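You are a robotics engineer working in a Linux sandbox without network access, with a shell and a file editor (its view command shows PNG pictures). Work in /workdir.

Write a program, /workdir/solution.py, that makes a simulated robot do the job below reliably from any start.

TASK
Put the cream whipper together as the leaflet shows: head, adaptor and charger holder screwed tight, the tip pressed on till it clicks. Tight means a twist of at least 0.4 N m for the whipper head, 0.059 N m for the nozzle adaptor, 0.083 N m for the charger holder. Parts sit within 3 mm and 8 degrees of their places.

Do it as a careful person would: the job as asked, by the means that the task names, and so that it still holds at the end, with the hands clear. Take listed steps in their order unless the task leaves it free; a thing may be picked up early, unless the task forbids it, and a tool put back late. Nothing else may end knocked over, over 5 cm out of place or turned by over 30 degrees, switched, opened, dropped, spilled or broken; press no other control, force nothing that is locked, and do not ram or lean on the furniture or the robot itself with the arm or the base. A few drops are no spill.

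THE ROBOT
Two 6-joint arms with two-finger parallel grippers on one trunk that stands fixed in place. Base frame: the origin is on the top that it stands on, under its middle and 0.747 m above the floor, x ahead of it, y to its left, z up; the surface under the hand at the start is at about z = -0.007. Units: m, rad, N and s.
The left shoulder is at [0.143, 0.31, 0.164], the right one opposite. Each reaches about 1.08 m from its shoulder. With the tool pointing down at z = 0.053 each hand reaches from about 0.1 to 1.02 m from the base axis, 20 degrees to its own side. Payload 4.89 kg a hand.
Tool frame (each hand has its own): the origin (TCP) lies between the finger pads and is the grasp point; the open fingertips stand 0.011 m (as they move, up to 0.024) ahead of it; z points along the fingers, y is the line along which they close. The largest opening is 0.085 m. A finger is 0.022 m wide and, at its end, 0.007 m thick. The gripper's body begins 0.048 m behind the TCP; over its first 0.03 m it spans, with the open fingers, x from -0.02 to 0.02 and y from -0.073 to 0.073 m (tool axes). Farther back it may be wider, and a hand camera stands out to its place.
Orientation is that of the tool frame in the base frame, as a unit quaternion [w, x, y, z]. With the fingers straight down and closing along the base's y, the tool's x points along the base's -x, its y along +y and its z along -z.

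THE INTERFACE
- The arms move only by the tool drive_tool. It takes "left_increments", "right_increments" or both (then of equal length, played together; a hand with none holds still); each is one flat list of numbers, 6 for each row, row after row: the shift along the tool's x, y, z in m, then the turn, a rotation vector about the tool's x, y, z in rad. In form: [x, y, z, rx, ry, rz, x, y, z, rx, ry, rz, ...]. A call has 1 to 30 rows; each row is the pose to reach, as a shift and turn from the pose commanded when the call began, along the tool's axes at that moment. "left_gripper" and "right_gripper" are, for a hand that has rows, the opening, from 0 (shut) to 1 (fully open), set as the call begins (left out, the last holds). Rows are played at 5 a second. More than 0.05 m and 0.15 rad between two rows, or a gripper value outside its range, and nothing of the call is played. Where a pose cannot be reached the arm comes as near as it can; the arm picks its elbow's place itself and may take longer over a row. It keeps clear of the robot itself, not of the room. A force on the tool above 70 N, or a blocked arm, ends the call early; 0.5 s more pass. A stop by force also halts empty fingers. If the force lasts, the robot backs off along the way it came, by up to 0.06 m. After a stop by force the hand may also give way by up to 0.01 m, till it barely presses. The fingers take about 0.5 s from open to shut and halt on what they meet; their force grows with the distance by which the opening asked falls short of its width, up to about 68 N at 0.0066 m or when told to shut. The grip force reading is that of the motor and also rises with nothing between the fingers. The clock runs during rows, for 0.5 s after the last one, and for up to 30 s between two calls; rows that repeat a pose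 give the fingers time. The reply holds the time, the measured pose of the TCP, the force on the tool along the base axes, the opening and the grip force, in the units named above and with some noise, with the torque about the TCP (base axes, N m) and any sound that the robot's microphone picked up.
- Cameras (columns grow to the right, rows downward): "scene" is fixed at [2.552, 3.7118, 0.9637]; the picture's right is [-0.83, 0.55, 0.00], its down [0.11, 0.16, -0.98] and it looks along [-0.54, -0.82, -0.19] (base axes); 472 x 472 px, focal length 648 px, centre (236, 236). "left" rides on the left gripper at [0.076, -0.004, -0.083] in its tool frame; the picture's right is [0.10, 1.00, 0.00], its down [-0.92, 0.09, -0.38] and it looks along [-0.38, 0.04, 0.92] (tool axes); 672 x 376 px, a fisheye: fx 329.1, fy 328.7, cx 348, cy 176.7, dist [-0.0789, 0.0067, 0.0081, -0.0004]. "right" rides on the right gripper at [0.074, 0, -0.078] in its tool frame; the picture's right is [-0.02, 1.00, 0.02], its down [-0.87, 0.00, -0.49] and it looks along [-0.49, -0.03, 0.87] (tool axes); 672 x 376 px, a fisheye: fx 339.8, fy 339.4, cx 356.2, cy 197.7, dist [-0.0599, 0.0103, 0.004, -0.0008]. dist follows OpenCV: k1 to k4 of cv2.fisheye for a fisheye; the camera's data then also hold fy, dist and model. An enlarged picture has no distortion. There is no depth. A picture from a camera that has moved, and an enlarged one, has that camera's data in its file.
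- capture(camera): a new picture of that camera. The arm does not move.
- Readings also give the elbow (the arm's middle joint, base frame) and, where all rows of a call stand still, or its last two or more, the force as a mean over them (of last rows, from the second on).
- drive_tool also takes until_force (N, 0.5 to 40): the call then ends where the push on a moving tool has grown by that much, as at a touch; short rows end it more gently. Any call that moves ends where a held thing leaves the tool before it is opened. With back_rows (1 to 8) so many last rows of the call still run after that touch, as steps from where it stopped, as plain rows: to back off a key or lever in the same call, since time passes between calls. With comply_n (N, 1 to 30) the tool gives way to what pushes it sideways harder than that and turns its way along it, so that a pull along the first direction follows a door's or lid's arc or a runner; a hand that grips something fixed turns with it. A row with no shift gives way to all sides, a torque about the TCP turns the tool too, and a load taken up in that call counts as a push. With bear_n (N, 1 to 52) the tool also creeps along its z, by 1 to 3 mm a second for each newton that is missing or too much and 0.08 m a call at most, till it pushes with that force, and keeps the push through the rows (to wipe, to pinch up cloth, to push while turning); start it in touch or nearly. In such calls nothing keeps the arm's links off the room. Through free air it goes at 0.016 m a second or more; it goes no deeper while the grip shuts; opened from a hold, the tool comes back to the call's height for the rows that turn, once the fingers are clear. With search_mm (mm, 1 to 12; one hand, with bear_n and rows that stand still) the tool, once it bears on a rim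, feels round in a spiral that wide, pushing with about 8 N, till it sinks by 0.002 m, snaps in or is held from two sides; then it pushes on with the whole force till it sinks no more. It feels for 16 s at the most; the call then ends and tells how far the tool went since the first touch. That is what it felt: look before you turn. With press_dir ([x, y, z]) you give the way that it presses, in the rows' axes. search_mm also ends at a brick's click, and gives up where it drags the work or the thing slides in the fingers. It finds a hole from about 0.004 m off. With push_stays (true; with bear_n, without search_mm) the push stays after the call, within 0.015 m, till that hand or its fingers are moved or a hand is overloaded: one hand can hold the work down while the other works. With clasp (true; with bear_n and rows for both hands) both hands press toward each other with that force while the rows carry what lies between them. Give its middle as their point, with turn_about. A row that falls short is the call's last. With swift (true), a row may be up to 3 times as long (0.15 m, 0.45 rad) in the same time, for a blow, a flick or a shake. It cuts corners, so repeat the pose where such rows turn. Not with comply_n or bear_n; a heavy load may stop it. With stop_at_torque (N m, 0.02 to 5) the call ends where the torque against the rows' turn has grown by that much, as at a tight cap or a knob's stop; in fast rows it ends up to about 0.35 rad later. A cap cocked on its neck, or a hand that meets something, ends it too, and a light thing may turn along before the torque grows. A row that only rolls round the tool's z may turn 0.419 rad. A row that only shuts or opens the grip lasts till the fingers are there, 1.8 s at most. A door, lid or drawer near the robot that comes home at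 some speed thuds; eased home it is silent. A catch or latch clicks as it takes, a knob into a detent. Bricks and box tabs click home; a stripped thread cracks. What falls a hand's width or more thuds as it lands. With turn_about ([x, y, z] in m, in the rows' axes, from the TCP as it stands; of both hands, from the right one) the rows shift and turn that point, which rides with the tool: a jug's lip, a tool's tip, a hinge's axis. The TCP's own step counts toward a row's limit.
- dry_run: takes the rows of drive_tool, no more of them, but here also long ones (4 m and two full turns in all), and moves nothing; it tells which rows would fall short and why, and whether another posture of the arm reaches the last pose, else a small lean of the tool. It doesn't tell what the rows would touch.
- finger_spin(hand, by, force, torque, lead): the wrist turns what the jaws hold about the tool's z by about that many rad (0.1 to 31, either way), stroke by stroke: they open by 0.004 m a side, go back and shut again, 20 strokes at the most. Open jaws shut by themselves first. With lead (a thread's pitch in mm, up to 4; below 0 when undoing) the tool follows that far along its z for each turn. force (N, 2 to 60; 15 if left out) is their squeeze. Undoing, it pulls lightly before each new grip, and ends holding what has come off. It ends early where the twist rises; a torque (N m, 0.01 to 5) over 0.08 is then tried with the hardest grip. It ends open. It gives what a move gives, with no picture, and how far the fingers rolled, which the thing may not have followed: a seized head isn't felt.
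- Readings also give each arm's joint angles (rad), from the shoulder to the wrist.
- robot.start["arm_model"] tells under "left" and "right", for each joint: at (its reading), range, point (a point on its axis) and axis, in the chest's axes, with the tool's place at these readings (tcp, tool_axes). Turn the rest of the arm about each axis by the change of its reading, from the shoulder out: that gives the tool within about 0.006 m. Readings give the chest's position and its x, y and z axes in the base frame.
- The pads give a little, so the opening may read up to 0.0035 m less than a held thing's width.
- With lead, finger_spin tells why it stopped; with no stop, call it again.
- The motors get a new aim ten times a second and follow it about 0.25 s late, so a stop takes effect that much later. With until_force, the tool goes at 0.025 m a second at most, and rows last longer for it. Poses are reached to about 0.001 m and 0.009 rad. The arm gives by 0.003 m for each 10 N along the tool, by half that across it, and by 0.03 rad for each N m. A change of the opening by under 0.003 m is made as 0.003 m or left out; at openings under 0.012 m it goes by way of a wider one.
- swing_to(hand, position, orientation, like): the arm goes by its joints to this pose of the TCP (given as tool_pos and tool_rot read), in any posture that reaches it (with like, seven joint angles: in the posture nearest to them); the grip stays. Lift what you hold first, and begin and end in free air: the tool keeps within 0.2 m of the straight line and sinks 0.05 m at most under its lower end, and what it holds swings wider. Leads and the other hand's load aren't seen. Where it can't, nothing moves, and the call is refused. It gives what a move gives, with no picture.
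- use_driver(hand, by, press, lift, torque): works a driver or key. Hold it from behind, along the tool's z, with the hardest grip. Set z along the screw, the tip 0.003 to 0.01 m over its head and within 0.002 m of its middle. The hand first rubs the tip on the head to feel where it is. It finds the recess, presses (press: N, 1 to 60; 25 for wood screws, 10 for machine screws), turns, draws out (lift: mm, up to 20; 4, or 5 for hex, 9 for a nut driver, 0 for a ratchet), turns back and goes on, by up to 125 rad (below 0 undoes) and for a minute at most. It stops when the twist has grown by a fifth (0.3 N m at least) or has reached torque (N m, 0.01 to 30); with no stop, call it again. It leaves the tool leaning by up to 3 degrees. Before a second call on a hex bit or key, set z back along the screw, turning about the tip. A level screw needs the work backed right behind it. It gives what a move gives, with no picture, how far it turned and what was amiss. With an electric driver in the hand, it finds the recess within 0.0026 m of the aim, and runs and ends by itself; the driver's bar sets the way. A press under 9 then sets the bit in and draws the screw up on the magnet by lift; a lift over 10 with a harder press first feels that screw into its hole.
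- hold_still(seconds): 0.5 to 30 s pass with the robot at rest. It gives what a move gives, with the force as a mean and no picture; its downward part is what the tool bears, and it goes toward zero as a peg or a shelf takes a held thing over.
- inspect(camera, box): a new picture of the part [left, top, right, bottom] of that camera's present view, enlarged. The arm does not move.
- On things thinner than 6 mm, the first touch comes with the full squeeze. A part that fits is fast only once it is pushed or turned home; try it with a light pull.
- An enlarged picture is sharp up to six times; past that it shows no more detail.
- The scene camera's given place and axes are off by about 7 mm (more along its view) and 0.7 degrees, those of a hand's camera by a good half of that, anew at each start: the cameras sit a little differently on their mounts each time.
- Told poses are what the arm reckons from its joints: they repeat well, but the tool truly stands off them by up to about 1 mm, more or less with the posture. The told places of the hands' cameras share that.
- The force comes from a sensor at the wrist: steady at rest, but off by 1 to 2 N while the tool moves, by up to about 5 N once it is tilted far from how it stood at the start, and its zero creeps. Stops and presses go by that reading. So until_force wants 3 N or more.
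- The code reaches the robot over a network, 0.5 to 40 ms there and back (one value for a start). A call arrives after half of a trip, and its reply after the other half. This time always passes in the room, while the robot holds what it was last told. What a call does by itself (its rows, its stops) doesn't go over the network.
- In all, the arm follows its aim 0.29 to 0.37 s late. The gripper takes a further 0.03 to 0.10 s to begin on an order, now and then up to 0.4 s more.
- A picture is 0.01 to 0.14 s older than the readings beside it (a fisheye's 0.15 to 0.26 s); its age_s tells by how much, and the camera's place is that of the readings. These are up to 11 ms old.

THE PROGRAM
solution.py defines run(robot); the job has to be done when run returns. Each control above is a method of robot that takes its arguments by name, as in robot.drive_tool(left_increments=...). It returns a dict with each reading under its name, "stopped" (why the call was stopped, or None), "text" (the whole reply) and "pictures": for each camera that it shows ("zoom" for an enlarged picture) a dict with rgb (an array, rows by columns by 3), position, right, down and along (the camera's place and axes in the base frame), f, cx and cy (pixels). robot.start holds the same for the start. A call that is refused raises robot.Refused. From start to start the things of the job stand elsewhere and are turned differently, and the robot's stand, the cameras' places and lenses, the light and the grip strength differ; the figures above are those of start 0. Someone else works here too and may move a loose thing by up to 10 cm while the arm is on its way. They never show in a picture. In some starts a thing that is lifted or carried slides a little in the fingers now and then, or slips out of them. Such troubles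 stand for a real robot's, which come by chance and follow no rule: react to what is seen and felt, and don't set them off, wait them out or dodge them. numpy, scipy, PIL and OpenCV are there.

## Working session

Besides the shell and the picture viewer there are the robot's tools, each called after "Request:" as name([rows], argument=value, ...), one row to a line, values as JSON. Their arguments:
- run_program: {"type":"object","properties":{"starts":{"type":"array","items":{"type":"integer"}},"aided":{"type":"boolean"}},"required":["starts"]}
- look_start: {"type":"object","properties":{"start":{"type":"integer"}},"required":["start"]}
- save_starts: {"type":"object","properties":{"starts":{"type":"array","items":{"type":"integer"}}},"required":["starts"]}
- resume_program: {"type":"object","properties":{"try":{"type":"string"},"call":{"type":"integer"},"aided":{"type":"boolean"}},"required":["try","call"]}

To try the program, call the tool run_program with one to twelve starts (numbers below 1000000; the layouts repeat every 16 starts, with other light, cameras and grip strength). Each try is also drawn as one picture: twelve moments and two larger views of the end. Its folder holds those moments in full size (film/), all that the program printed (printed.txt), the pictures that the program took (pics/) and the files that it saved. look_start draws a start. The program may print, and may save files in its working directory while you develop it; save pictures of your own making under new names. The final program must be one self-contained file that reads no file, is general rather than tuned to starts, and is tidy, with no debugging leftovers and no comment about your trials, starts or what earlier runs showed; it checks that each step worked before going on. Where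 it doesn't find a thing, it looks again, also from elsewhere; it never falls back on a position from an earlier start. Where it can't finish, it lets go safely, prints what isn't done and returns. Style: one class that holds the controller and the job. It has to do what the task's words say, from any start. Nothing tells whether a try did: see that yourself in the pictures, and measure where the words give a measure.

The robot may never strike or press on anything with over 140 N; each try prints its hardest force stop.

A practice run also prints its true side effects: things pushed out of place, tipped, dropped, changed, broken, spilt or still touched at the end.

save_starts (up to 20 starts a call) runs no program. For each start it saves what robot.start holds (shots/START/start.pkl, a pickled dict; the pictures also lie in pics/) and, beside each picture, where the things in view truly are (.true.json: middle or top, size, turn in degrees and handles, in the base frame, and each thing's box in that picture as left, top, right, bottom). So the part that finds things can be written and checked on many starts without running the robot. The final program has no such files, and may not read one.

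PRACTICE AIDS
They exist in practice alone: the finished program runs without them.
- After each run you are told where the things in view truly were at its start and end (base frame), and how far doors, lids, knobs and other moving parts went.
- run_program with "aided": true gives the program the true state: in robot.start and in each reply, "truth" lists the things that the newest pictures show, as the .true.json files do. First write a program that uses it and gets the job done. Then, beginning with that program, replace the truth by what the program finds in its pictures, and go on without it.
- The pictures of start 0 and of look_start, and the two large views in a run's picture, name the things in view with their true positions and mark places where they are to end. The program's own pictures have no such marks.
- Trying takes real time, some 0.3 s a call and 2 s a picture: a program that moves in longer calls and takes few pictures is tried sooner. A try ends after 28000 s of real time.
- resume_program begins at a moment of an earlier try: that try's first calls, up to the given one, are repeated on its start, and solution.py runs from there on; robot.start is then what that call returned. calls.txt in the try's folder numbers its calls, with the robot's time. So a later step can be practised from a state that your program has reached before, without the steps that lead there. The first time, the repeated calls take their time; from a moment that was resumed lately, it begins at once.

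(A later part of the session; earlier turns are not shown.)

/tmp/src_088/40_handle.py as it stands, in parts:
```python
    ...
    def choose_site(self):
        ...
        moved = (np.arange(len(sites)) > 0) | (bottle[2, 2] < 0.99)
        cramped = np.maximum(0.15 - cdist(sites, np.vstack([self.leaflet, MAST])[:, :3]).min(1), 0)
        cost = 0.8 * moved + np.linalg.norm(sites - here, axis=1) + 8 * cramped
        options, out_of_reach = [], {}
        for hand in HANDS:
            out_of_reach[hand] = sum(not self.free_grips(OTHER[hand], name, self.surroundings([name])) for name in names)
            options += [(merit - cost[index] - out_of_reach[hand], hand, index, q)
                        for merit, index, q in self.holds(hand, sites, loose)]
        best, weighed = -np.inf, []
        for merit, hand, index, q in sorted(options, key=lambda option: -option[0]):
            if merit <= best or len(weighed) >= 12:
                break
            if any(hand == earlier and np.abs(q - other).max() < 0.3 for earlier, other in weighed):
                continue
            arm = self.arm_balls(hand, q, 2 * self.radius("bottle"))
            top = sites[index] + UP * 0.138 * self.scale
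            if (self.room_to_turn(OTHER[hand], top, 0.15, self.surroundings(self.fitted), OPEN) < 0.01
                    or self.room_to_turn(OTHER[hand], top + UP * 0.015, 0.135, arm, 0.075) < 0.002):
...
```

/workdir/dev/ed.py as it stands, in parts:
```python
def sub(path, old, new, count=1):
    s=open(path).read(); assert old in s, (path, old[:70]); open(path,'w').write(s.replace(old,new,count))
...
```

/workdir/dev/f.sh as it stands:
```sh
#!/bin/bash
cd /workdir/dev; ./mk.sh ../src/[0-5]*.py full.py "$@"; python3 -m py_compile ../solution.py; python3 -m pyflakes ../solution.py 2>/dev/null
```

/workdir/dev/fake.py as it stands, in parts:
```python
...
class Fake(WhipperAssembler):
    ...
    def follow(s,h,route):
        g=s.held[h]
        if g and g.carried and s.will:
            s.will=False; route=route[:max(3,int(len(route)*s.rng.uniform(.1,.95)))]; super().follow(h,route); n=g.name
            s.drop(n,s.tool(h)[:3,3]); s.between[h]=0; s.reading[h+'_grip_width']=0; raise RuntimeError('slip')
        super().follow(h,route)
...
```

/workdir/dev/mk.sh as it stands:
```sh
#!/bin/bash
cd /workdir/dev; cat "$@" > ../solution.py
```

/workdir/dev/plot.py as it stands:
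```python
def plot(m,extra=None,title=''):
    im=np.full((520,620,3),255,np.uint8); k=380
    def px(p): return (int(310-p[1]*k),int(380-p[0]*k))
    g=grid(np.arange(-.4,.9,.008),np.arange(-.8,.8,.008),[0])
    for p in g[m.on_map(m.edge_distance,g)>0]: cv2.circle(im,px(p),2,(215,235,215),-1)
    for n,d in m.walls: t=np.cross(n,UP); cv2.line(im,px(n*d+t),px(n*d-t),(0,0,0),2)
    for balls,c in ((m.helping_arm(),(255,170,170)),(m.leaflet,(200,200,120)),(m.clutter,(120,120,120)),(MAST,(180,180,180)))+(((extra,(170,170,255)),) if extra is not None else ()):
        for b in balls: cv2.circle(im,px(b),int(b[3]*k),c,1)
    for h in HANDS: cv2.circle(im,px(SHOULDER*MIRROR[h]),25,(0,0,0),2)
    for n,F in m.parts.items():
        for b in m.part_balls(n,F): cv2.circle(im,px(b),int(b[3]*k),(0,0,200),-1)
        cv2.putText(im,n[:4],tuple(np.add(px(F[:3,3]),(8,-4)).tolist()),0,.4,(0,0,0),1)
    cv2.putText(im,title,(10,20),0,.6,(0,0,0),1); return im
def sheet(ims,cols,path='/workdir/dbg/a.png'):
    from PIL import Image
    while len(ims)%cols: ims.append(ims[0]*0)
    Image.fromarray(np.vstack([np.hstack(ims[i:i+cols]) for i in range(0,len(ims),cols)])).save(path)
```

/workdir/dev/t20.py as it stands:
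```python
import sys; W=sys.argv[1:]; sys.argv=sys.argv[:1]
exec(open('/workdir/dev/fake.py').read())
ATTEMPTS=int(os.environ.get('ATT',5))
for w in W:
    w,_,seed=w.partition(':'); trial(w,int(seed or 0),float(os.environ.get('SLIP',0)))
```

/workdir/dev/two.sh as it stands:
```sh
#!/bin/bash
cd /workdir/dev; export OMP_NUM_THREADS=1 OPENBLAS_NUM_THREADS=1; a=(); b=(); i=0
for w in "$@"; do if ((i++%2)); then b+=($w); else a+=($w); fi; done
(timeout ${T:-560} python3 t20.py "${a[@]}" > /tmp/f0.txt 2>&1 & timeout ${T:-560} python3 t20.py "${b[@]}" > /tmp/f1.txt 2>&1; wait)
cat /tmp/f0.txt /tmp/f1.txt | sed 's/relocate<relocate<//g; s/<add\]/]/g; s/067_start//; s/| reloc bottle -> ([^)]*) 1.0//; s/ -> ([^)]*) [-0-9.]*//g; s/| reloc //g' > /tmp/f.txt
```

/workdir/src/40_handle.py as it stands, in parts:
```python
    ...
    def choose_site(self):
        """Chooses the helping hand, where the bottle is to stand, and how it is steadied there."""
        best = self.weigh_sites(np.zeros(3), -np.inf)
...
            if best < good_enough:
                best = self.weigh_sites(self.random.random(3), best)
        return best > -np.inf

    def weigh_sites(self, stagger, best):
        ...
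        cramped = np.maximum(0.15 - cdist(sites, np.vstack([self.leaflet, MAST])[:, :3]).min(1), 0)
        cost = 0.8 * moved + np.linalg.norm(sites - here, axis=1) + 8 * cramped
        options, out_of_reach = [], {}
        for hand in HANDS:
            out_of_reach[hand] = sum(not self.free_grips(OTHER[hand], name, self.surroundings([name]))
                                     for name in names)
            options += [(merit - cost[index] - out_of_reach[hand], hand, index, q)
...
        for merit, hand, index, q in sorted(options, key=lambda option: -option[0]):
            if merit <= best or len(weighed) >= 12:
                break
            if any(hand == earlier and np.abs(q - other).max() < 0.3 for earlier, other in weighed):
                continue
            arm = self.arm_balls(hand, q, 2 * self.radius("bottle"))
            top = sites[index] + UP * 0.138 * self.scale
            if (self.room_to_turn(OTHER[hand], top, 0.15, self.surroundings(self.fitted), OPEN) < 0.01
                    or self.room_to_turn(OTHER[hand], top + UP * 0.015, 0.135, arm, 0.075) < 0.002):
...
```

```bash
cd /workdir/dev; python3 - <<'E'
exec(open('ed.py').read())
sub(A,'''        best, weighed = -np.inf, []
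''','''        weighed = []
''')
sub(A,'np.linspace(-3, -6, 14)','np.linspace(-3, -6, 24)')
E
sed -n '/def choose_site/,$p' ../src/40_handle.py; T=570 ./two.sh r{0..33}; cut -c1-300 /tmp/f.txt
```

```text
    def choose_site(self):
        """Chooses the helping hand, where the bottle is to stand, and how it is steadied there."""
        best = self.weigh_sites(np.zeros(3), -np.inf)
        for good_enough in np.linspace(-3, -6, 24):
            if best < good_enough:
                best = self.weigh_sites(self.random.random(3), best)
        return best > -np.inf

    def weigh_sites(self, stagger, best):
        """Tries to better a merit on a grid of sites and bearings that is staggered by parts of its steps."""
        bottle = self.parts["bottle"]
        names = [name for name in self.parts if name not in self.fitted]
        loose = np.reshape([self.middle(name, self.parts[name]) for name in names], (-1, 3))
        spots, room = self.free_spots(self.surroundings(self.fitted), stagger[:2])
        here = np.r_[bottle[:2, 3], self.table]
        sites = np.vstack([here, spots[(room > 0.06) & (len(self.fitted) == 1)]])
        moved = (np.arange(len(sites)) > 0) | (bottle[2, 2] < 0.99)
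        cramped = np.maximum(0.15 - cdist(sites, np.vstack([self.leaflet, MAST])[:, :3]).min(1), 0)
        cost = 0.8 * moved + np.linalg.norm(sites - here, axis=1) + 8 * cramped
        options, out_of_reach = [], {}
        for hand in HANDS:
            out_of_reach[hand] = sum(not self.free_grips(OTHER[hand], name, self.surroundings([name]))
                                     for name in names)
            options += [(merit - cost[index] - out_of_reach[hand], hand, index, q)
                        for merit, index, q in self.holds(hand, sites, loose, stagger[2])]
        weighed = []
        for merit, hand, index, q in sorted(options, key=lambda option: -option[0]):
            if merit <= best or len(weighed) >= 12:
                break
            if any(hand == earlier and np.abs(q - other).max() < 0.3 for earlier, other in weighed):
                continue
            arm = self.arm_balls(hand, q, 2 * self.radius("bottle"))
            top = sites[index] + UP * 0.138 * self.scale
            if (self.room_to_turn(OTHER[hand], top, 0.15, self.surroundings(self.fitted), OPEN) < 0.01
                    or self.room_to_turn(OTHER[hand], top + UP * 0.015, 0.135, arm, 0.075) < 0.002):
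                continue
            weighed.append((hand, q))
            if moved[index] and not self.choose_move("bottle", sites[[index]], HANDS):
                continue
            self.note("bottle", pose(sites[index]) if moved[index] else bottle)
            merit += out_of_reach[hand] - sum(self.choose_pick(OTHER[hand], name, arm) is None for name in names)
            balls = np.vstack([self.surroundings(), self.standing_by(OTHER[hand])])
            self.note("bottle", bottle)
            if merit > best and self.plan(hand, self.parking(hand), self.before_hold(hand, q), balls) is not None:
                best, self.helper, self.worker, self.site, self.hold = merit, hand, OTHER[hand], sites[index], q
        return best
r0 0 OK 428 calls 22s | site right (205 -35) 8s [-1.3*1]  tip tip
r2 0 OK 451 calls 132s | site left (300 77) 117s [-4.6*3 -4.1*7]  gasket adaptor
r4 0 OK 406 calls 36s | site left (178 68) 25s [-5.1*1 -2.9*1]  head
r6 0 OK 404 calls 24s | site left (240 -70) 12s [-2.0*1]  gasket
r8 0 OK 375 calls 14s | site right (240 -35) 6s [-0.3*1] 
r10 0 OK 412 calls 27s | site left (240 35) 13s [-1.4*1]  gasket
r12 0 OK 402 calls 91s | site right (151 -58) 78s [-6.3*15 -2.3*1]  gasket
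r14 0 OK 400 calls 20s | site right (205 -35) 6s [-0.3*1]  tip
r16 0 OK 379 calls 28s | site left (250 -68) 15s [-0.7*1] gasket
r18 0 OK 404 calls 18s | site left (205 35) 6s [-0.3*1]  tip
r20 0 OK 408 calls 32s | site left (275 -140) 21s [-1.5*1]  head
r22 0 OK 435 calls 26s | site left (275 70) 10s [-1.8*1]  gasket tip
r24 0 OK 376 calls 59s | site left (202 68) 48s [-7.6*3 -1.5*1] 
r26 0 OK 429 calls 24s | site right (195 57) 5s [-1.0*1] | drag (30 -52) lean 20 adaptor adaptor tip
r1 0 OK 418 calls 41s | site right (323 42) 25s [-2.9*1] gasket holder
r3 0 OK 426 calls 18s | site right (135 105) 6s [-2.3*1]  gasket holder
r5 0 OK 470 calls 86s | site left (481 247) 71s [-4.1*1 -3.9*2 -3.8*2 -3.0*1]  piston tip tip
r7 0 OK 409 calls 19s | site left (240 35) 5s [-0.5*1]  tip
r9 0 OK 401 calls 18s | site right (205 70) 6s [-0.6*1]  tip
r11 0 OK 438 calls 44s | site left (205 -105) 9s [-2.1*1]  gasket adaptor
r13 0 OK 361 calls 11s | site right (138 119) 4s [0.6*1]
r15 0 OK 427 calls 25s | site right (205 -35) 12s [-2.0*1]  head holder
r17 0 OK 352 calls 13s | site right (257 29) 5s [0.0*1]
r19 0 OK 406 calls 18s | site right (205 -35) 5s [-1.8*1]  gasket
r21 0 OK 454 calls 209s | site right (170 175) 6s [-2.9*1]  gasket adaptor | !! the left arm found no free way [go<put_down<bring] | !! the right arm found no free way [go<steady<bring]
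```

```bash
cd /workdir/dev; ./f.sh; rm -rf /tmp/src_089; cp -r ../src /tmp/src_089; (T=4000 nohup nice -n 19 ./two.sh r{27..110} r{1000..1030} > /dev/null 2>&1 &) ; df -h /workdir | tail -1
```

```text
/dev/vda        252G  6.2G   76G   8% /
```

Request:
run_program(starts=[188,189,190,191,192,195,197,201,202,204,206,222])

```text
start 188: the program ran to its end; ended at 1618 s after 900 calls; force stops 0; side effects: none; picture: runs/089_start188/film.png
truly, at the start (base frame, m): whipper bottle middle [0.195, -0.038, 0.054], turned 43.0 degrees; head gasket middle [0.066, -0.265, -0.004], turned -152.0 degrees; valve piston middle [0.294, -0.141, 0.003], turned -95.0 degrees; gas charger middle [0.139, -0.308, 0.0], turned -41.0 degrees; whipper head middle [0.231, -0.122, 0.012], turned 124.0 degrees; nozzle adaptor middle [0.372, -0.181, 0.001], turned -72.0 degrees; charger holder middle [0.195, -0.212, 0.004], turned -73.0 degrees; piping tip middle [0.334, -0.202, 0.0], turned 141.0 degrees; leaflet middle [0.473, 0.029, 0.117], turned -32.0 degrees; grey drying board middle [0.407, -0.31, -0.001], turned -57.0 degrees
truly, at the end (base frame, m): whipper bottle middle [0.135, -0.109, 0.054], turned 38.0 degrees; head gasket middle [0.51, -0.25, -0.004], turned 133.0 degrees; valve piston middle [0.294, -0.141, 0.003], turned -95.0 degrees; gas charger middle [0.139, -0.308, 0.0], turned -41.0 degrees; whipper head middle [0.231, -0.122, 0.012], turned 124.0 degrees; nozzle adaptor middle [0.372, -0.181, 0.001], turned -72.0 degrees; charger holder middle [0.195, -0.212, 0.004], turned -73.0 degrees; piping tip middle [0.334, -0.202, 0.0], turned 141.0 degrees
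Not done: gasket, head, piston, adaptor, charger, holder, tip not fitted.

start 189: the program ran to its end; ended at 1170 s after 607 calls; force stops 1, the hardest at 70 N; side effects: none; picture: runs/089_start189/film.png
truly, at the start (base frame, m): whipper bottle middle [0.319, -0.37, 0.059], turned -122.0 degrees; head gasket middle [0.392, -0.142, 0.001], turned -123.0 degrees; valve piston middle [0.266, -0.394, 0.007], turned -127.0 degrees; gas charger middle [0.371, -0.28, 0.027], turned -166.0 degrees; whipper head middle [0.439, -0.257, 0.016], turned -125.0 degrees; nozzle adaptor middle [0.266, -0.248, 0.006], turned 28.0 degrees; charger holder middle [0.212, -0.151, 0.009], turned 152.0 degrees; piping tip middle [0.342, -0.524, 0.004], turned -175.0 degrees; leaflet middle [0.49, 0.02, 0.124], turned -34.0 degrees; grey drying board middle [0.515, -0.428, 0.004], turned -20.0 degrees
truly, at the end (base frame, m): whipper bottle middle [0.24, -0.071, 0.059], turned -166.0 degrees; head gasket middle [0.24, -0.07, 0.121], turned -64.0 degrees; valve piston middle [0.252, -0.081, 0.152], turned -94.0 degrees; gas charger middle [0.228, -0.06, 0.169], turned 157.0 degrees; whipper head middle [0.232, -0.08, 0.131], turned 139.0 degrees; nozzle adaptor middle [0.252, -0.081, 0.157], turned 155.0 degrees; charger holder middle [0.228, -0.06, 0.175], turned 109.0 degrees; piping tip middle [0.253, -0.082, 0.188], turned -21.0 degrees
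The whipper is put together.

start 190: the program ran to its end; ended at 1351 s after 687 calls; force stops 0; side effects: none; picture: runs/089_start190/film.png
truly, at the start (base frame, m): whipper bottle middle [0.216, -0.394, 0.06], turned 61.0 degrees; head gasket middle [0.29, -0.233, -0.003], turned 30.0 degrees; valve piston middle [0.305, -0.288, 0.004], turned 162.0 degrees; gas charger middle [0.323, -0.417, 0.001], turned -49.0 degrees; whipper head middle [0.22, -0.007, 0.014], turned -84.0 degrees; nozzle adaptor middle [0.141, -0.208, 0.002], turned -158.0 degrees; charger holder middle [0.112, -0.109, 0.005], turned 123.0 degrees; piping tip middle [0.052, -0.285, 0.0], turned 5.0 degrees; leaflet middle [0.494, -0.139, 0.12], turned -49.0 degrees; grey drying board middle [0.419, -0.336, 0.0], turned -29.0 degrees
truly, at the end (base frame, m): whipper bottle middle [0.247, 0.082, 0.06], turned 97.0 degrees; head gasket middle [0.247, 0.083, 0.126], turned 64.0 degrees; valve piston middle [0.259, 0.069, 0.159], turned -134.0 degrees; gas charger middle [0.236, 0.095, 0.178], turned 23.0 degrees; whipper head middle [0.237, 0.073, 0.136], turned 132.0 degrees; nozzle adaptor middle [0.259, 0.069, 0.165], turned 47.0 degrees; charger holder middle [0.236, 0.095, 0.184], turned 128.0 degrees; piping tip middle [0.26, 0.069, 0.198], turned -17.0 degrees
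The whipper is put together.

start 191: the program ran to its end; ended at 1082 s after 574 calls; force stops 0; side effects: none; picture: runs/089_start191/film.png
truly, at the start (base frame, m): whipper bottle middle [0.252, -0.029, 0.055], turned 156.0 degrees; head gasket middle [0.366, 0.275, -0.003], turned -7.0 degrees; valve piston middle [0.381, -0.22, 0.003], turned -132.0 degrees; whipper head middle [0.346, 0.087, 0.012], turned -116.0 degrees; nozzle adaptor middle [0.401, 0.097, 0.002], turned -77.0 degrees; charger holder middle [0.469, 0.204, 0.005], turned -172.0 degrees; piping tip middle [0.357, 0.0, 0.0], turned -20.0 degrees; leaflet middle [0.645, 0.063, 0.119], turned -104.0 degrees; grey drying board middle [0.305, -0.178, 0.0], turned -88.0 degrees
truly, at the end (base frame, m): whipper bottle middle [0.249, -0.024, 0.055], turned 148.0 degrees; head gasket middle [0.249, -0.024, 0.116], turned 5.0 degrees; valve piston middle [0.243, -0.04, 0.147], turned -137.0 degrees; gas charger middle [0.255, -0.01, 0.164], turned 11.0 degrees; whipper head middle [0.237, -0.02, 0.126], turned 69.0 degrees; nozzle adaptor middle [0.243, -0.04, 0.153], turned -74.0 degrees; charger holder middle [0.254, -0.01, 0.17], turned -127.0 degrees; piping tip middle [0.243, -0.04, 0.183], turned -79.0 degrees
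The whipper is put together.

start 192: the program ran to its end; ended at 2186 s after 1028 calls; force stops 0; side effects: none; picture: runs/089_start192/film.png
truly, at the start (base frame, m): whipper bottle middle [0.237, 0.254, 0.055], turned 110.0 degrees; head gasket middle [0.381, 0.367, -0.002], turned 44.0 degrees; valve piston middle [0.094, 0.23, 0.004], turned -58.0 degrees; gas charger middle [0.301, 0.168, 0.024], turned -29.0 degrees; whipper head middle [0.528, 0.337, 0.013], turned 60.0 degrees; nozzle adaptor middle [0.35, 0.117, 0.003], turned -27.0 degrees; charger holder middle [0.402, 0.275, 0.006], turned -10.0 degrees; piping tip middle [0.024, 0.121, 0.001], turned -152.0 degrees; leaflet middle [0.508, -0.038, 0.13], turned -145.0 degrees; grey drying board middle [0.143, 0.122, 0.001], turned -111.0 degrees
truly, at the end (base frame, m): whipper bottle middle [0.241, 0.0, 0.055], turned 41.0 degrees; valve piston middle [0.256, -0.005, 0.144], turned -85.0 degrees; gas charger middle [0.227, 0.005, 0.161], turned -33.0 degrees; whipper head middle [0.237, -0.011, 0.124], turned 160.0 degrees; nozzle adaptor middle [0.256, -0.005, 0.15], turned 153.0 degrees; charger holder middle [0.227, 0.005, 0.167], turned 41.0 degrees; piping tip middle [0.257, -0.005, 0.179], turned 10.0 degrees
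The whipper is put together.

start 195: the program ran to its end; ended at 1245 s after 598 calls; force stops 0; side effects: none; picture: runs/089_start195/film.png
truly, at the start (base frame, m): whipper bottle middle [0.232, -0.325, 0.061], turned -85.0 degrees; head gasket middle [0.225, 0.058, 0.004], turned 64.0 degrees; valve piston middle [0.59, -0.388, 0.01], turned 132.0 degrees; gas charger middle [0.372, -0.143, 0.03], turned -156.0 degrees; whipper head middle [0.141, -0.187, 0.019], turned -71.0 degrees; nozzle adaptor middle [0.327, -0.203, 0.009], turned -111.0 degrees; charger holder middle [0.236, -0.103, 0.012], turned -125.0 degrees; piping tip middle [0.315, -0.3, 0.007], turned -33.0 degrees; leaflet middle [0.584, -0.06, 0.136], turned -51.0 degrees; grey drying board middle [0.492, -0.38, 0.027], turned -53.0 degrees
truly, at the end (base frame, m): whipper bottle middle [0.342, 0.14, 0.061], turned -22.0 degrees; head gasket middle [0.342, 0.14, 0.12], turned 16.0 degrees; valve piston middle [0.34, 0.155, 0.15], turned 170.0 degrees; gas charger middle [0.343, 0.125, 0.167], turned -96.0 degrees; whipper head middle [0.354, 0.141, 0.13], turned -85.0 degrees; nozzle adaptor middle [0.34, 0.156, 0.155], turned 61.0 degrees; charger holder middle [0.343, 0.125, 0.172], turned 96.0 degrees; piping tip middle [0.34, 0.156, 0.185], turned 115.0 degrees
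The whipper is put together.

start 197: the program ran to its end; ended at 1228 s after 668 calls; force stops 0; side effects: none; picture: runs/089_start197/film.png
truly, at the start (base frame, m): whipper bottle middle [0.548, -0.268, 0.059], turned -92.0 degrees; head gasket middle [0.231, -0.352, 0.0], turned 62.0 degrees; valve piston middle [0.274, -0.379, 0.007], turned 133.0 degrees; gas charger middle [0.414, -0.123, 0.027], turned -141.0 degrees; whipper head middle [0.231, -0.148, 0.016], turned 24.0 degrees; nozzle adaptor middle [0.133, -0.033, 0.006], turned 37.0 degrees; charger holder middle [0.335, -0.193, 0.008], turned -178.0 degrees; piping tip middle [0.17, -0.252, 0.004], turned 17.0 degrees; leaflet middle [0.527, 0.043, 0.132], turned -32.0 degrees; grey drying board middle [0.451, -0.396, 0.003], turned -17.0 degrees
truly, at the end (base frame, m): whipper bottle middle [0.272, 0.002, 0.059], turned -52.0 degrees; head gasket middle [0.273, 0.002, 0.121], turned 143.0 degrees; valve piston middle [0.264, -0.013, 0.152], turned 158.0 degrees; gas charger middle [0.281, 0.016, 0.169], turned -113.0 degrees; whipper head middle [0.262, 0.008, 0.131], turned 60.0 degrees; nozzle adaptor middle [0.264, -0.013, 0.157], turned 17.0 degrees; charger holder middle [0.28, 0.015, 0.175], turned 42.0 degrees; piping tip middle [0.264, -0.013, 0.188], turned -69.0 degrees
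The whipper is put together.

start 201: the program ran to its end; ended at 1241 s after 631 calls; force stops 2, the hardest at 70 N; side effects: none; picture: runs/089_start201/film.png
truly, at the start (base frame, m): whipper bottle middle [0.316, -0.28, 0.059], turned -36.0 degrees; head gasket middle [0.128, -0.074, 0.002], turned -95.0 degrees; valve piston middle [0.283, -0.209, 0.008], turned 10.0 degrees; gas charger middle [0.573, -0.317, 0.028], turned 153.0 degrees; whipper head middle [0.228, -0.192, 0.017], turned -52.0 degrees; nozzle adaptor middle [0.337, -0.514, 0.007], turned -84.0 degrees; charger holder middle [0.364, -0.104, 0.01], turned 106.0 degrees; piping tip middle [0.269, -0.133, 0.005], turned 95.0 degrees; leaflet middle [0.499, -0.031, 0.131], turned -46.0 degrees; grey drying board middle [0.412, -0.472, 0.005], turned -45.0 degrees
truly, at the end (base frame, m): whipper bottle middle [0.197, 0.033, 0.059], turned -85.0 degrees; head gasket middle [0.198, 0.033, 0.118], turned -137.0 degrees; valve piston middle [0.213, 0.031, 0.147], turned 5.0 degrees; gas charger middle [0.182, 0.035, 0.164], turned 148.0 degrees; whipper head middle [0.196, 0.021, 0.127], turned 174.0 degrees; nozzle adaptor middle [0.213, 0.031, 0.153], turned -145.0 degrees; charger holder middle [0.182, 0.035, 0.17], turned -2.0 degrees; piping tip middle [0.214, 0.031, 0.182], turned -23.0 degrees
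The whipper is put together.

start 202: the program ran to its end; ended at 1446 s after 754 calls; force stops 0; side effects: none; picture: runs/089_start202/film.png
truly, at the start (base frame, m): whipper bottle middle [0.318, -0.26, 0.059], turned -171.0 degrees; head gasket middle [0.12, -0.099, 0.001], turned -61.0 degrees; valve piston middle [0.31, -0.411, 0.007], turned 106.0 degrees; gas charger middle [0.405, -0.499, 0.027], turned -178.0 degrees; whipper head middle [0.161, -0.247, 0.016], turned 75.0 degrees; nozzle adaptor middle [0.045, -0.147, 0.006], turned 97.0 degrees; charger holder middle [0.312, -0.11, 0.009], turned -76.0 degrees; piping tip middle [0.354, -0.495, 0.004], turned 161.0 degrees; leaflet middle [0.55, -0.105, 0.124], turned -62.0 degrees
truly, at the end (base frame, m): whipper bottle middle [0.203, 0.034, 0.059], turned -112.0 degrees; head gasket middle [0.203, 0.034, 0.12], turned -13.0 degrees; gas charger middle [0.219, 0.038, 0.168], turned -115.0 degrees; whipper head middle [0.201, 0.046, 0.13], turned 14.0 degrees; nozzle adaptor middle [0.187, 0.03, 0.157], turned -140.0 degrees; charger holder middle [0.219, 0.038, 0.174], turned -41.0 degrees; piping tip middle [0.187, 0.03, 0.187], turned -133.0 degrees
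The whipper is put together.

start 204: the program ran to its end; ended at 1702 s after 1002 calls; force stops 0; side effects: none; picture: runs/089_start204/film.png
truly, at the start (base frame, m): whipper bottle middle [0.195, -0.038, 0.054], turned 43.0 degrees; head gasket middle [0.066, -0.265, -0.004], turned -152.0 degrees; valve piston middle [0.294, -0.141, 0.003], turned -95.0 degrees; gas charger middle [0.137, -0.297, 0.0], turned 151.0 degrees; whipper head middle [0.231, -0.122, 0.012], turned 124.0 degrees; nozzle adaptor middle [0.372, -0.181, 0.001], turned -72.0 degrees; charger holder middle [0.195, -0.212, 0.004], turned -73.0 degrees; piping tip middle [0.334, -0.202, 0.0], turned 141.0 degrees; leaflet middle [0.473, 0.029, 0.117], turned -32.0 degrees; grey drying board middle [0.407, -0.31, -0.001], turned -57.0 degrees
truly, at the end (base frame, m): whipper bottle middle [0.135, -0.106, 0.054], turned 39.0 degrees; head gasket middle [0.135, -0.107, 0.115], turned -1.0 degrees; valve piston middle [0.129, -0.091, 0.145], turned -99.0 degrees; gas charger middle [0.141, -0.121, 0.162], turned -41.0 degrees; whipper head middle [0.146, -0.102, 0.124], turned -69.0 degrees; nozzle adaptor middle [0.129, -0.091, 0.151], turned 102.0 degrees; charger holder middle [0.14, -0.121, 0.168], turned 150.0 degrees; piping tip middle [0.129, -0.091, 0.18], turned 81.0 degrees
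The whipper is put together.

start 206: the program ran to its end; ended at 1353 s after 677 calls; force stops 0; side effects: none; picture: runs/089_start206/film.png
truly, at the start (base frame, m): whipper bottle middle [0.216, -0.394, 0.06], turned 61.0 degrees; head gasket middle [0.29, -0.233, -0.003], turned 30.0 degrees; valve piston middle [0.305, -0.288, 0.004], turned 162.0 degrees; gas charger middle [0.282, -0.469, 0.001], turned -48.0 degrees; whipper head middle [0.22, -0.007, 0.014], turned -84.0 degrees; nozzle adaptor middle [0.141, -0.208, 0.002], turned -158.0 degrees; charger holder middle [0.112, -0.109, 0.005], turned 123.0 degrees; piping tip middle [0.052, -0.285, 0.0], turned 5.0 degrees; leaflet middle [0.494, -0.139, 0.12], turned -49.0 degrees; grey drying board middle [0.419, -0.336, 0.0], turned -29.0 degrees
truly, at the end (base frame, m): whipper bottle middle [0.284, 0.131, 0.06], turned 168.0 degrees; head gasket middle [0.284, 0.131, 0.126], turned 117.0 degrees; valve piston middle [0.396, -0.183, -0.002], turned -125.0 degrees; gas charger middle [0.282, -0.469, 0.001], turned -48.0 degrees; whipper head middle [0.291, 0.119, 0.136], turned -150.0 degrees; nozzle adaptor middle [0.141, -0.208, 0.002], turned -158.0 degrees; charger holder middle [0.088, -0.124, 0.006], turned -148.0 degrees; piping tip middle [0.052, -0.285, 0.0], turned 5.0 degrees
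Not done: piston, adaptor, charger, holder, tip not fitted.

start 222: the program ran to its end; ended at 1267 s after 600 calls; force stops 0; side effects: none; picture: runs/089_start222/film.png
truly, at the start (base frame, m): whipper bottle middle [0.216, -0.394, 0.06], turned 61.0 degrees; head gasket middle [0.29, -0.233, -0.003], turned 30.0 degrees; valve piston middle [0.305, -0.288, 0.004], turned 162.0 degrees; gas charger middle [0.364, -0.353, 0.026], turned -49.0 degrees; whipper head middle [0.22, -0.007, 0.014], turned -84.0 degrees; nozzle adaptor middle [0.141, -0.208, 0.002], turned -158.0 degrees; charger holder middle [0.112, -0.109, 0.005], turned 123.0 degrees; piping tip middle [0.052, -0.285, 0.0], turned 5.0 degrees; leaflet middle [0.494, -0.139, 0.12], turned -49.0 degrees
truly, at the end (base frame, m): whipper bottle middle [0.253, 0.077, 0.06], turned 76.0 degrees; head gasket middle [0.253, 0.078, 0.126], turned 65.0 degrees; valve piston middle [0.243, 0.063, 0.159], turned -174.0 degrees; gas charger middle [0.262, 0.092, 0.178], turned -2.0 degrees; whipper head middle [0.242, 0.084, 0.136], turned 58.0 degrees; nozzle adaptor middle [0.244, 0.062, 0.165], turned -172.0 degrees; charger holder middle [0.262, 0.092, 0.184], turned 80.0 degrees; piping tip middle [0.243, 0.062, 0.198], turned -135.0 degrees
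The whipper is put together.
```

```bash
cd /workdir; for d in runs/089_start*; do echo "== $d"; grep -h "SETBACK\|leant\|thud\|crack\|SITE\|WORKED\|above 70\|blocked" $d/log.txt | sed 's/RuntimeError//; s/array(.*//; s/<persist//; s/\(WORKED [0-9]* grip [0-9.]*\).*/\1/' | cut -c1-190; done
```

```text
== runs/089_start188
#126 SITE True left ('(135.0 -105.0 -8.5)', '(194.0 -37.2 3.2)', 
#131 !! SETBACK ('the bottle is no longer where it was') sight<take<relocate<arrange<add
#139 SITE True left ('(135.0 -105.0 -8.5)', '(194.3 -37.8 -8.5)', 
#176 !! SETBACK ('the gasket is not between the fingers') grasp<take<relocate<bring<add
#192 !! SETBACK ('the gasket is no longer where it was') sight<take<relocate<bring<add
#204 SITE True left ('(134.5 -104.3 -8.5)', '(134.5 -104.3 -8.5)', 
#211 !! SETBACK ('the gasket is no longer where it was') sight<take<relocate<bring<add
#270 !! SETBACK ('the gasket is no longer where it was') sight<take<relocate<bring<add
#334 !! SETBACK ('the gasket is no longer where it was') sight<take<relocate<bring<add
#352 !! SETBACK ('the gasket is no longer where it was') sight<take<relocate<bring<add
#361 SITE True left ('(134.5 -104.3 -8.5)', '(134.5 -104.3 -8.5)', 
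#413 !! SETBACK ('the gasket is no longer where it was') sight<take<bring<add
#502 !! SETBACK ('the gasket is not between the fingers') grasp<take<bring<add
#581 !! SETBACK ('the gasket is not between the fingers') grasp<take<bring<add
#630 !! SETBACK ('the gasket is not between the fingers') grasp<take<bring<add
#644 SITE True left ('(140.6 -102.5 -8.5)', '(140.6 -102.5 -8.5)', 
#669 !! SETBACK ('the gasket is not between the fingers') grasp<take<bring<add
#718 !! SETBACK ('the gasket is not between the fingers') grasp<take<bring<add
#782 !! SETBACK ('the gasket is not between the fingers') grasp<take<bring<add
#831 !! SETBACK ('the gasket is not between the fingers') grasp<take<bring<add
#873 SITE True left ('(134.4 -108.5 -8.5)', '(134.4 -108.5 -8.5)', 
#893 !! SETBACK ('the gasket is no longer where it was') sight<take<bring<add
== runs/089_start189
#112 SITE True left ('(240.0 -70.0 -4.2)', '(318.6 -371.0 -4.1)', 
#528 WORKED 12 grip 51.8
== runs/089_start190
#113 SITE True left ('(250.2 81.9 -8.2)', '(215.9 -393.9 -8.2)', 
#401 !! SETBACK ('the adaptor did not go on') set_on<bring<add
#594 WORKED 14 grip 58.8
== runs/089_start191
#108 SITE True left ('(251.9 -29.1 -8.5)', '(251.9 -29.1 -8.5)', 
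#178 !! SETBACK ('the head has left the fingers') measure_grip<take<bring<add
#504 WORKED 12 grip 30.5
== runs/089_start192
#158 SITE True right ('(240.0 0.0 -6.7)', '(237.7 253.9 -6.7)', 
#377 !! SETBACK ('the left arm did not get through') follow<travel<go<set_on<bring<add
#596 !! SETBACK ('no grip takes the piston to its seat') bring<add
#744 !! SETBACK ('the adaptor is not between the fingers') grasp<take<bring<add
#962 WORKED 10 grip 79.1
== runs/089_start195
#121 SITE True left ('(345.0 140.0 -1.0)', '(231.3 -325.0 -1.0)', 
== runs/089_start197
#115 SITE True left ('(275.0 0.0 -4.5)', '(548.2 -267.7 -4.5)', 
#199 !! SETBACK ("the gasket can't be made out in the fingers") measure_grip<take<bring<add
#598 WORKED 30 grip 30.5
== runs/089_start201
#109 SITE True left ('(205.0 35.0 -2.3)', '(316.1 -280.8 -2.3)', 
#506 WORKED 23 grip 64.3
#552 !! SETBACK ('the holder is not tight') screw<fasten<add
== runs/089_start202
#111 SITE True left ('(205.0 35.0 -4.2)', '(317.8 -259.8 -4.2)', 
#203 !! SETBACK ('the head has left the fingers') measure_grip<take<relocate<bring<add
#415 !! SETBACK ('the adaptor is no longer where it was') sight<take<bring<add
#468 !! SETBACK ('the adaptor has left the fingers') measure_grip<take<bring<add
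#682 WORKED 14 grip 90.6
== runs/089_start204
#104 SITE True left ('(135.0 -105.0 -8.4)', '(195.1 -38.4 -8.4)', 
#359 !! SETBACK ('the adaptor has left the fingers') measure_grip<take<bring<add
#687 WORKED 71 grip 62.8
#860 WORKED 71 grip 62.2
#932 WORKED 21 grip 63.0
== runs/089_start206
#113 SITE True left ('(257.4 75.4 -8.4)', '(216.5 -395.5 -8.3)', 
#126    . R {} ['heard: thud', 'stopped in row 6 (right hand): the held thing left the tool'] (318.7 -245.1 243.1) F [-0.9, 0.6, -1.5] M [-0.18, -0.06, 0.03] w 0.0
#126 !! SETBACK ('the right arm did not get through') follow<travel<go<put_down<relocate<arrange<add
#288 SITE True left ('(246.8 83.8 -8.4)', '(153.6 -179.1 23.2)', 
#294 !! SETBACK ('the bottle is no longer where it was') sight<take<relocate<arrange<add
#303 SITE True left ('(283.9 128.7 -8.4)', '(155.5 -188.6 23.2)', 
#504 !! SETBACK ('the piston is no longer where it was') sight<take<bring<add
#539 !! SETBACK ('the left arm found no free way') go<take<relocate<bring<add
#555 !! SETBACK ('the piston is not between the fingers') grasp<take<relocate<bring<add
#566 SITE True left ('(284.2 130.3 -8.4)', '(284.2 130.3 -8.3)', 
#566 !! SETBACK ('no hand gets at the piston') drag<relocate<bring<add
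#567 !! SETBACK ('no hand gets at the piston') drag<relocate<bring<add
#568 !! SETBACK ('no hand gets at the piston') drag<relocate<bring<add
#569 !! SETBACK ('no hand gets at the piston') drag<relocate<bring<add
#603 SITE True left ('(284.2 130.3 -8.4)', '(284.2 130.3 -8.3)', 
#603 !! SETBACK ('no hand gets at the piston') drag<relocate<bring<add
#604 !! SETBACK ('no hand gets at the piston') drag<relocate<bring<add
#605 !! SETBACK ('no hand gets at the piston') drag<relocate<bring<add
#606 !! SETBACK ('no hand gets at the piston') drag<relocate<bring<add
#639 SITE True left ('(284.2 130.3 -8.4)', '(284.2 130.3 -8.3)', 
#639 !! SETBACK ('no hand gets at the piston') drag<relocate<bring<add
#640 !! SETBACK ('no hand gets at the piston') drag<relocate<bring<add
#641 !! SETBACK ('no hand gets at the piston') drag<relocate<bring<add
#642 !! SETBACK ('no hand gets at the piston') drag<relocate<bring<add
#675 SITE True left ('(284.2 130.3 -8.4)', '(284.2 130.3 -8.3)', 
#675 !! SETBACK ('no hand gets at the piston') drag<relocate<bring<add
== runs/089_start222
#116 SITE True left ('(254.7 76.1 -8.6)', '(214.2 -394.2 -8.6)', 
#511 WORKED 10 grip 80.1
```

```bash
cd /workdir; grep -v "   \. " runs/089_start188/log.txt | sed 's/RuntimeError//; s/array(.*//; s/<persist//' | cut -c1-150 | head -75; grep "'right_gripper': 0.0\|'left_gripper': 0.0" runs/089_start188/log.txt | sed 's/F \[.*w/w/' | cut -c1-100; cat dev/show.py
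```

```text
#48 table (-8.5) None
#55 examine gasket (63.8 -264.9 -8.5) x33 [0.42, 0.23, 0.21, 0.2, 0.21, 0.76]  scale 1.031
#62 examine piston (294.7 -142.8 -8.5) x38 [0.32, 0.14, 0.09, 0.08, 0.12, 0.5]  
#69 examine adaptor (372.8 -178.6 -8.5) x26 [0.08, 0.08, 0.26, 0.16, 0.26, 0.37]  
#76 examine charger (141.3 -304.5 -8.5) x39 [0.08, 0.06, 0.25, 0.12, 0.07, 0.53]  
#83 examine bottle (196.2 -33.9 -8.5) x37 [0.32, 0.09, 0.09, 0.09, 0.1, 0.64]  
#90 examine holder (195.6 -217.9 -8.5) x30 [0.06, 0.03, 0.25, 0.19, 0.2, 0.46]  
#97 examine tip (334.6 -202.9 -8.5) x38 [0.06, 0.06, 0.26, 0.15, 0.14, 0.52]  
#104 examine head (239.3 -113.9 -8.5) x13 [0.14, 0.13, 0.15, 0.12, 0.15, 0.22]  
#111 examine head (381.2 -268.1 -8.5) x13 [0.11, 0.1, 0.09, 0.13, 0.11, 0.09]  
#118 examine head (347.9 176.4 -8.5) x13 [0.04, 0.03, 0.05, 0.04, 0.03, 0.05]  
#126 examine head (-10.0 -316.7 -8.5) x13 [0.12, 0.11, 0.1, 0.09, 0.05, 0.12]  
#126 ===== survey True sim 243s real 434s
#126 SITE True left ('(135.0 -105.0 -8.5)', '(194.0 -37.2 3.2)', 
#126 RELOCATE bottle
#126 TAKE left bottle lean 0 to axis 0
#131 sight left bottle [0.13]  
#131 !! SETBACK ('the bottle is no longer where it was') sight<take<relocate<arrange<add
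#139 examine bottle (194.1 -37.5 -8.5) x21 [0.38, 0.05, 0.08, 0.09, 0.07, 0.4]  
#139 SITE True left ('(135.0 -105.0 -8.5)', '(194.3 -37.8 -8.5)', 
#139 RELOCATE bottle
#139 TAKE left bottle lean 0 to axis 0
#144 sight left bottle [0.35] (-0.5 -0.1 0.0) 
#151 grip bottle [0.59, 0.59] (-0.9 -0.0 1.2) 0.1deg 
#154 grip bottle [0.57, 0.57] (-0.1 0.0 0.0) 0.0deg 
#166 examine bottle (135.6 -105.1 -8.5) x21 [0.39, 0.08, 0.08, 0.06, 0.06, 0.4]  
#166 RELOCATE gasket
#166 TAKE right gasket lean 45 to axis 45
#171 sight right gasket [0.47] (-1.1 5.3 0.0) 
#176 !! SETBACK ('the gasket is not between the fingers') grasp<take<relocate<bring<add
#185 examine gasket (64.9 -255.4 -8.5) x34 [0.24, 0.18, 0.17, 0.19, 0.21, 0.77]  scale 1.031
#185 RELOCATE gasket
#185 TAKE left gasket lean -15 to axis 15
#192 sight left gasket [0.14]  
#192 !! SETBACK ('the gasket is no longer where it was') sight<take<relocate<bring<add
#204 examine gasket (65.9 -260.5 -8.5) x31 [0.24, 0.18, 0.18, 0.18, 0.2, 0.71]  scale 1.031
#204 SITE True left ('(134.5 -104.3 -8.5)', '(134.5 -104.3 -8.5)', 
#204 RELOCATE gasket
#204 TAKE left gasket lean -15 to axis 15
#211 sight left gasket [0.12]  
#211 !! SETBACK ('the gasket is no longer where it was') sight<take<relocate<bring<add
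#219 examine gasket (63.1 -261.7 -8.5) x16 [0.39, 0.2, 0.15, 0.15, 0.16, 0.45]  scale 1.031
#263 RELOCATE gasket
#263 TAKE right gasket lean 45 to axis 45
#270 sight right gasket [0.21]  
#270 !! SETBACK ('the gasket is no longer where it was') sight<take<relocate<bring<add
#280 examine gasket (65.7 -264.1 -8.5) x0 [0.24, 0.14, 0.23, 0.23, 0.2, 0.23]  scale 1.031
#327 examine gasket (59.3 -272.0 -8.5) x17 [0.24, 0.16, 0.16, 0.17, 0.16, 0.4]  scale 1.031
#327 RELOCATE gasket
#327 TAKE left gasket lean -15 to axis 15
#334 sight left gasket [0.12]  
#334 !! SETBACK ('the gasket is no longer where it was') sight<take<relocate<bring<add
#345 examine gasket (63.3 -261.7 -8.5) x18 [0.25, 0.18, 0.19, 0.15, 0.16, 0.43]  scale 1.031
#345 RELOCATE gasket
#345 TAKE left gasket lean -15 to axis 15
#352 sight left gasket [0.12]  
#352 !! SETBACK ('the gasket is no longer where it was') sight<take<relocate<bring<add
#361 examine gasket (63.1 -261.8 -8.5) x23 [0.42, 0.23, 0.13, 0.12, 0.15, 0.55]  scale 1.031
#361 SITE True left ('(134.5 -104.3 -8.5)', '(134.5 -104.3 -8.5)', 
#361 RELOCATE gasket
#361 TAKE right gasket lean 44 to axis 45
#368 sight right gasket [0.22] (0.3 7.3 0.0) 
#375 grip gasket [0.27, 0.34] (2.4 -0.2 -1.4) 1.4deg 
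#379 grip gasket [0.32, 0.31] (0.1 0.3 -0.2) 2.1deg 
#391 examine gasket (520.9 -244.9 -8.5) x18 [0.4, 0.19, 0.18, 0.17, 0.15, 0.45]  scale 1.031
#397 sight left bottle [0.42] (0.4 -1.6 0.0) 
#407 measure bottle [0.2] (4.7 -0.5 0.0) 
#407 TAKE right gasket lean 0 to axis 0
#413 sight right gasket [0.15]  
#413 !! SETBACK ('the gasket is no longer where it was') sight<take<bring<add
#421 examine gasket (511.4 -248.0 -8.5) x12 [0.27, 0.2, 0.28, 0.26, 0.28, 0.28]  scale 1.031
#444 examine gasket (493.1 -237.5 -8.5) x15 [0.25, 0.15, 0.14, 0.12, 0.13, 0.36]  scale 1.031
#483 examine gasket (517.7 -255.4 -8.5) x18 [0.18, 0.12, 0.17, 0.15, 0.16, 0.4]  scale 1.031
#490 measure bottle [0.24] (-0.5 1.3 0.0) 
#490 TAKE right gasket lean -0 to axis 0
#45    . R {'right_gripper': 0.0} [] (240.0 -149.3 380.6) w 0.0
#148    . L {'left_gripper': 0.0} [] (193.8 -37.9 91.1) w 0.0572
#175    . R {'right_gripper': 0.0} [] (64.2 -245.4 27.2) w 0.0
#372    . R {'right_gripper': 0.0} [] (65.7 -246.8 17.2) w 0.0204
#400    . L {'left_gripper': 0.0} [] (136.5 -91.8 63.4) w 0.056
#501    . R {'right_gripper': 0.0} [] (511.0 -248.4 29.5) w 0.0
#580    . R {'right_gripper': 0.0} [] (515.9 -246.7 25.2) w 0.0
#629    . R {'right_gripper': 0.0} [] (509.3 -249.4 27.6) w 0.0
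#653    . L {'left_gripper': 0.0} [] (141.3 -91.1 63.9) w 0.056
#668    . R {'right_gripper': 0.0} [] (509.9 -248.0 25.0) w 0.0
#717    . R {'right_gripper': 0.0} [] (510.6 -249.8 29.2) w 0.0
#781    . R {'right_gripper': 0.0} [] (509.9 -249.3 30.5) w 0.0
#830    . R {'right_gripper': 0.0} [] (508.8 -248.7 28.5) w 0.0
#881    . L {'left_gripper': 0.0} [] (135.8 -96.4 63.7) w 0.056
exec(open('/workdir/dev/off.py').read()); exec(open('/workdir/dev/plot.py').read())
cols,w=int(sys.argv[1]),int(sys.argv[2]); ims=[]
for pat in sys.argv[3:]:
    for p in loadj(pat):
        im=np.zeros((672,672,3),np.uint8); r=p['rgb'][:672,:672,:3]; im[:r.shape[0],:r.shape[1]]=r
        im=cv2.resize(im,(w,w),interpolation=cv2.INTER_AREA); cv2.putText(im,str(p.get('calls','')),(4,16),0,.55,(255,255,0),2); ims.append(im)
sheet(ims,cols)
```

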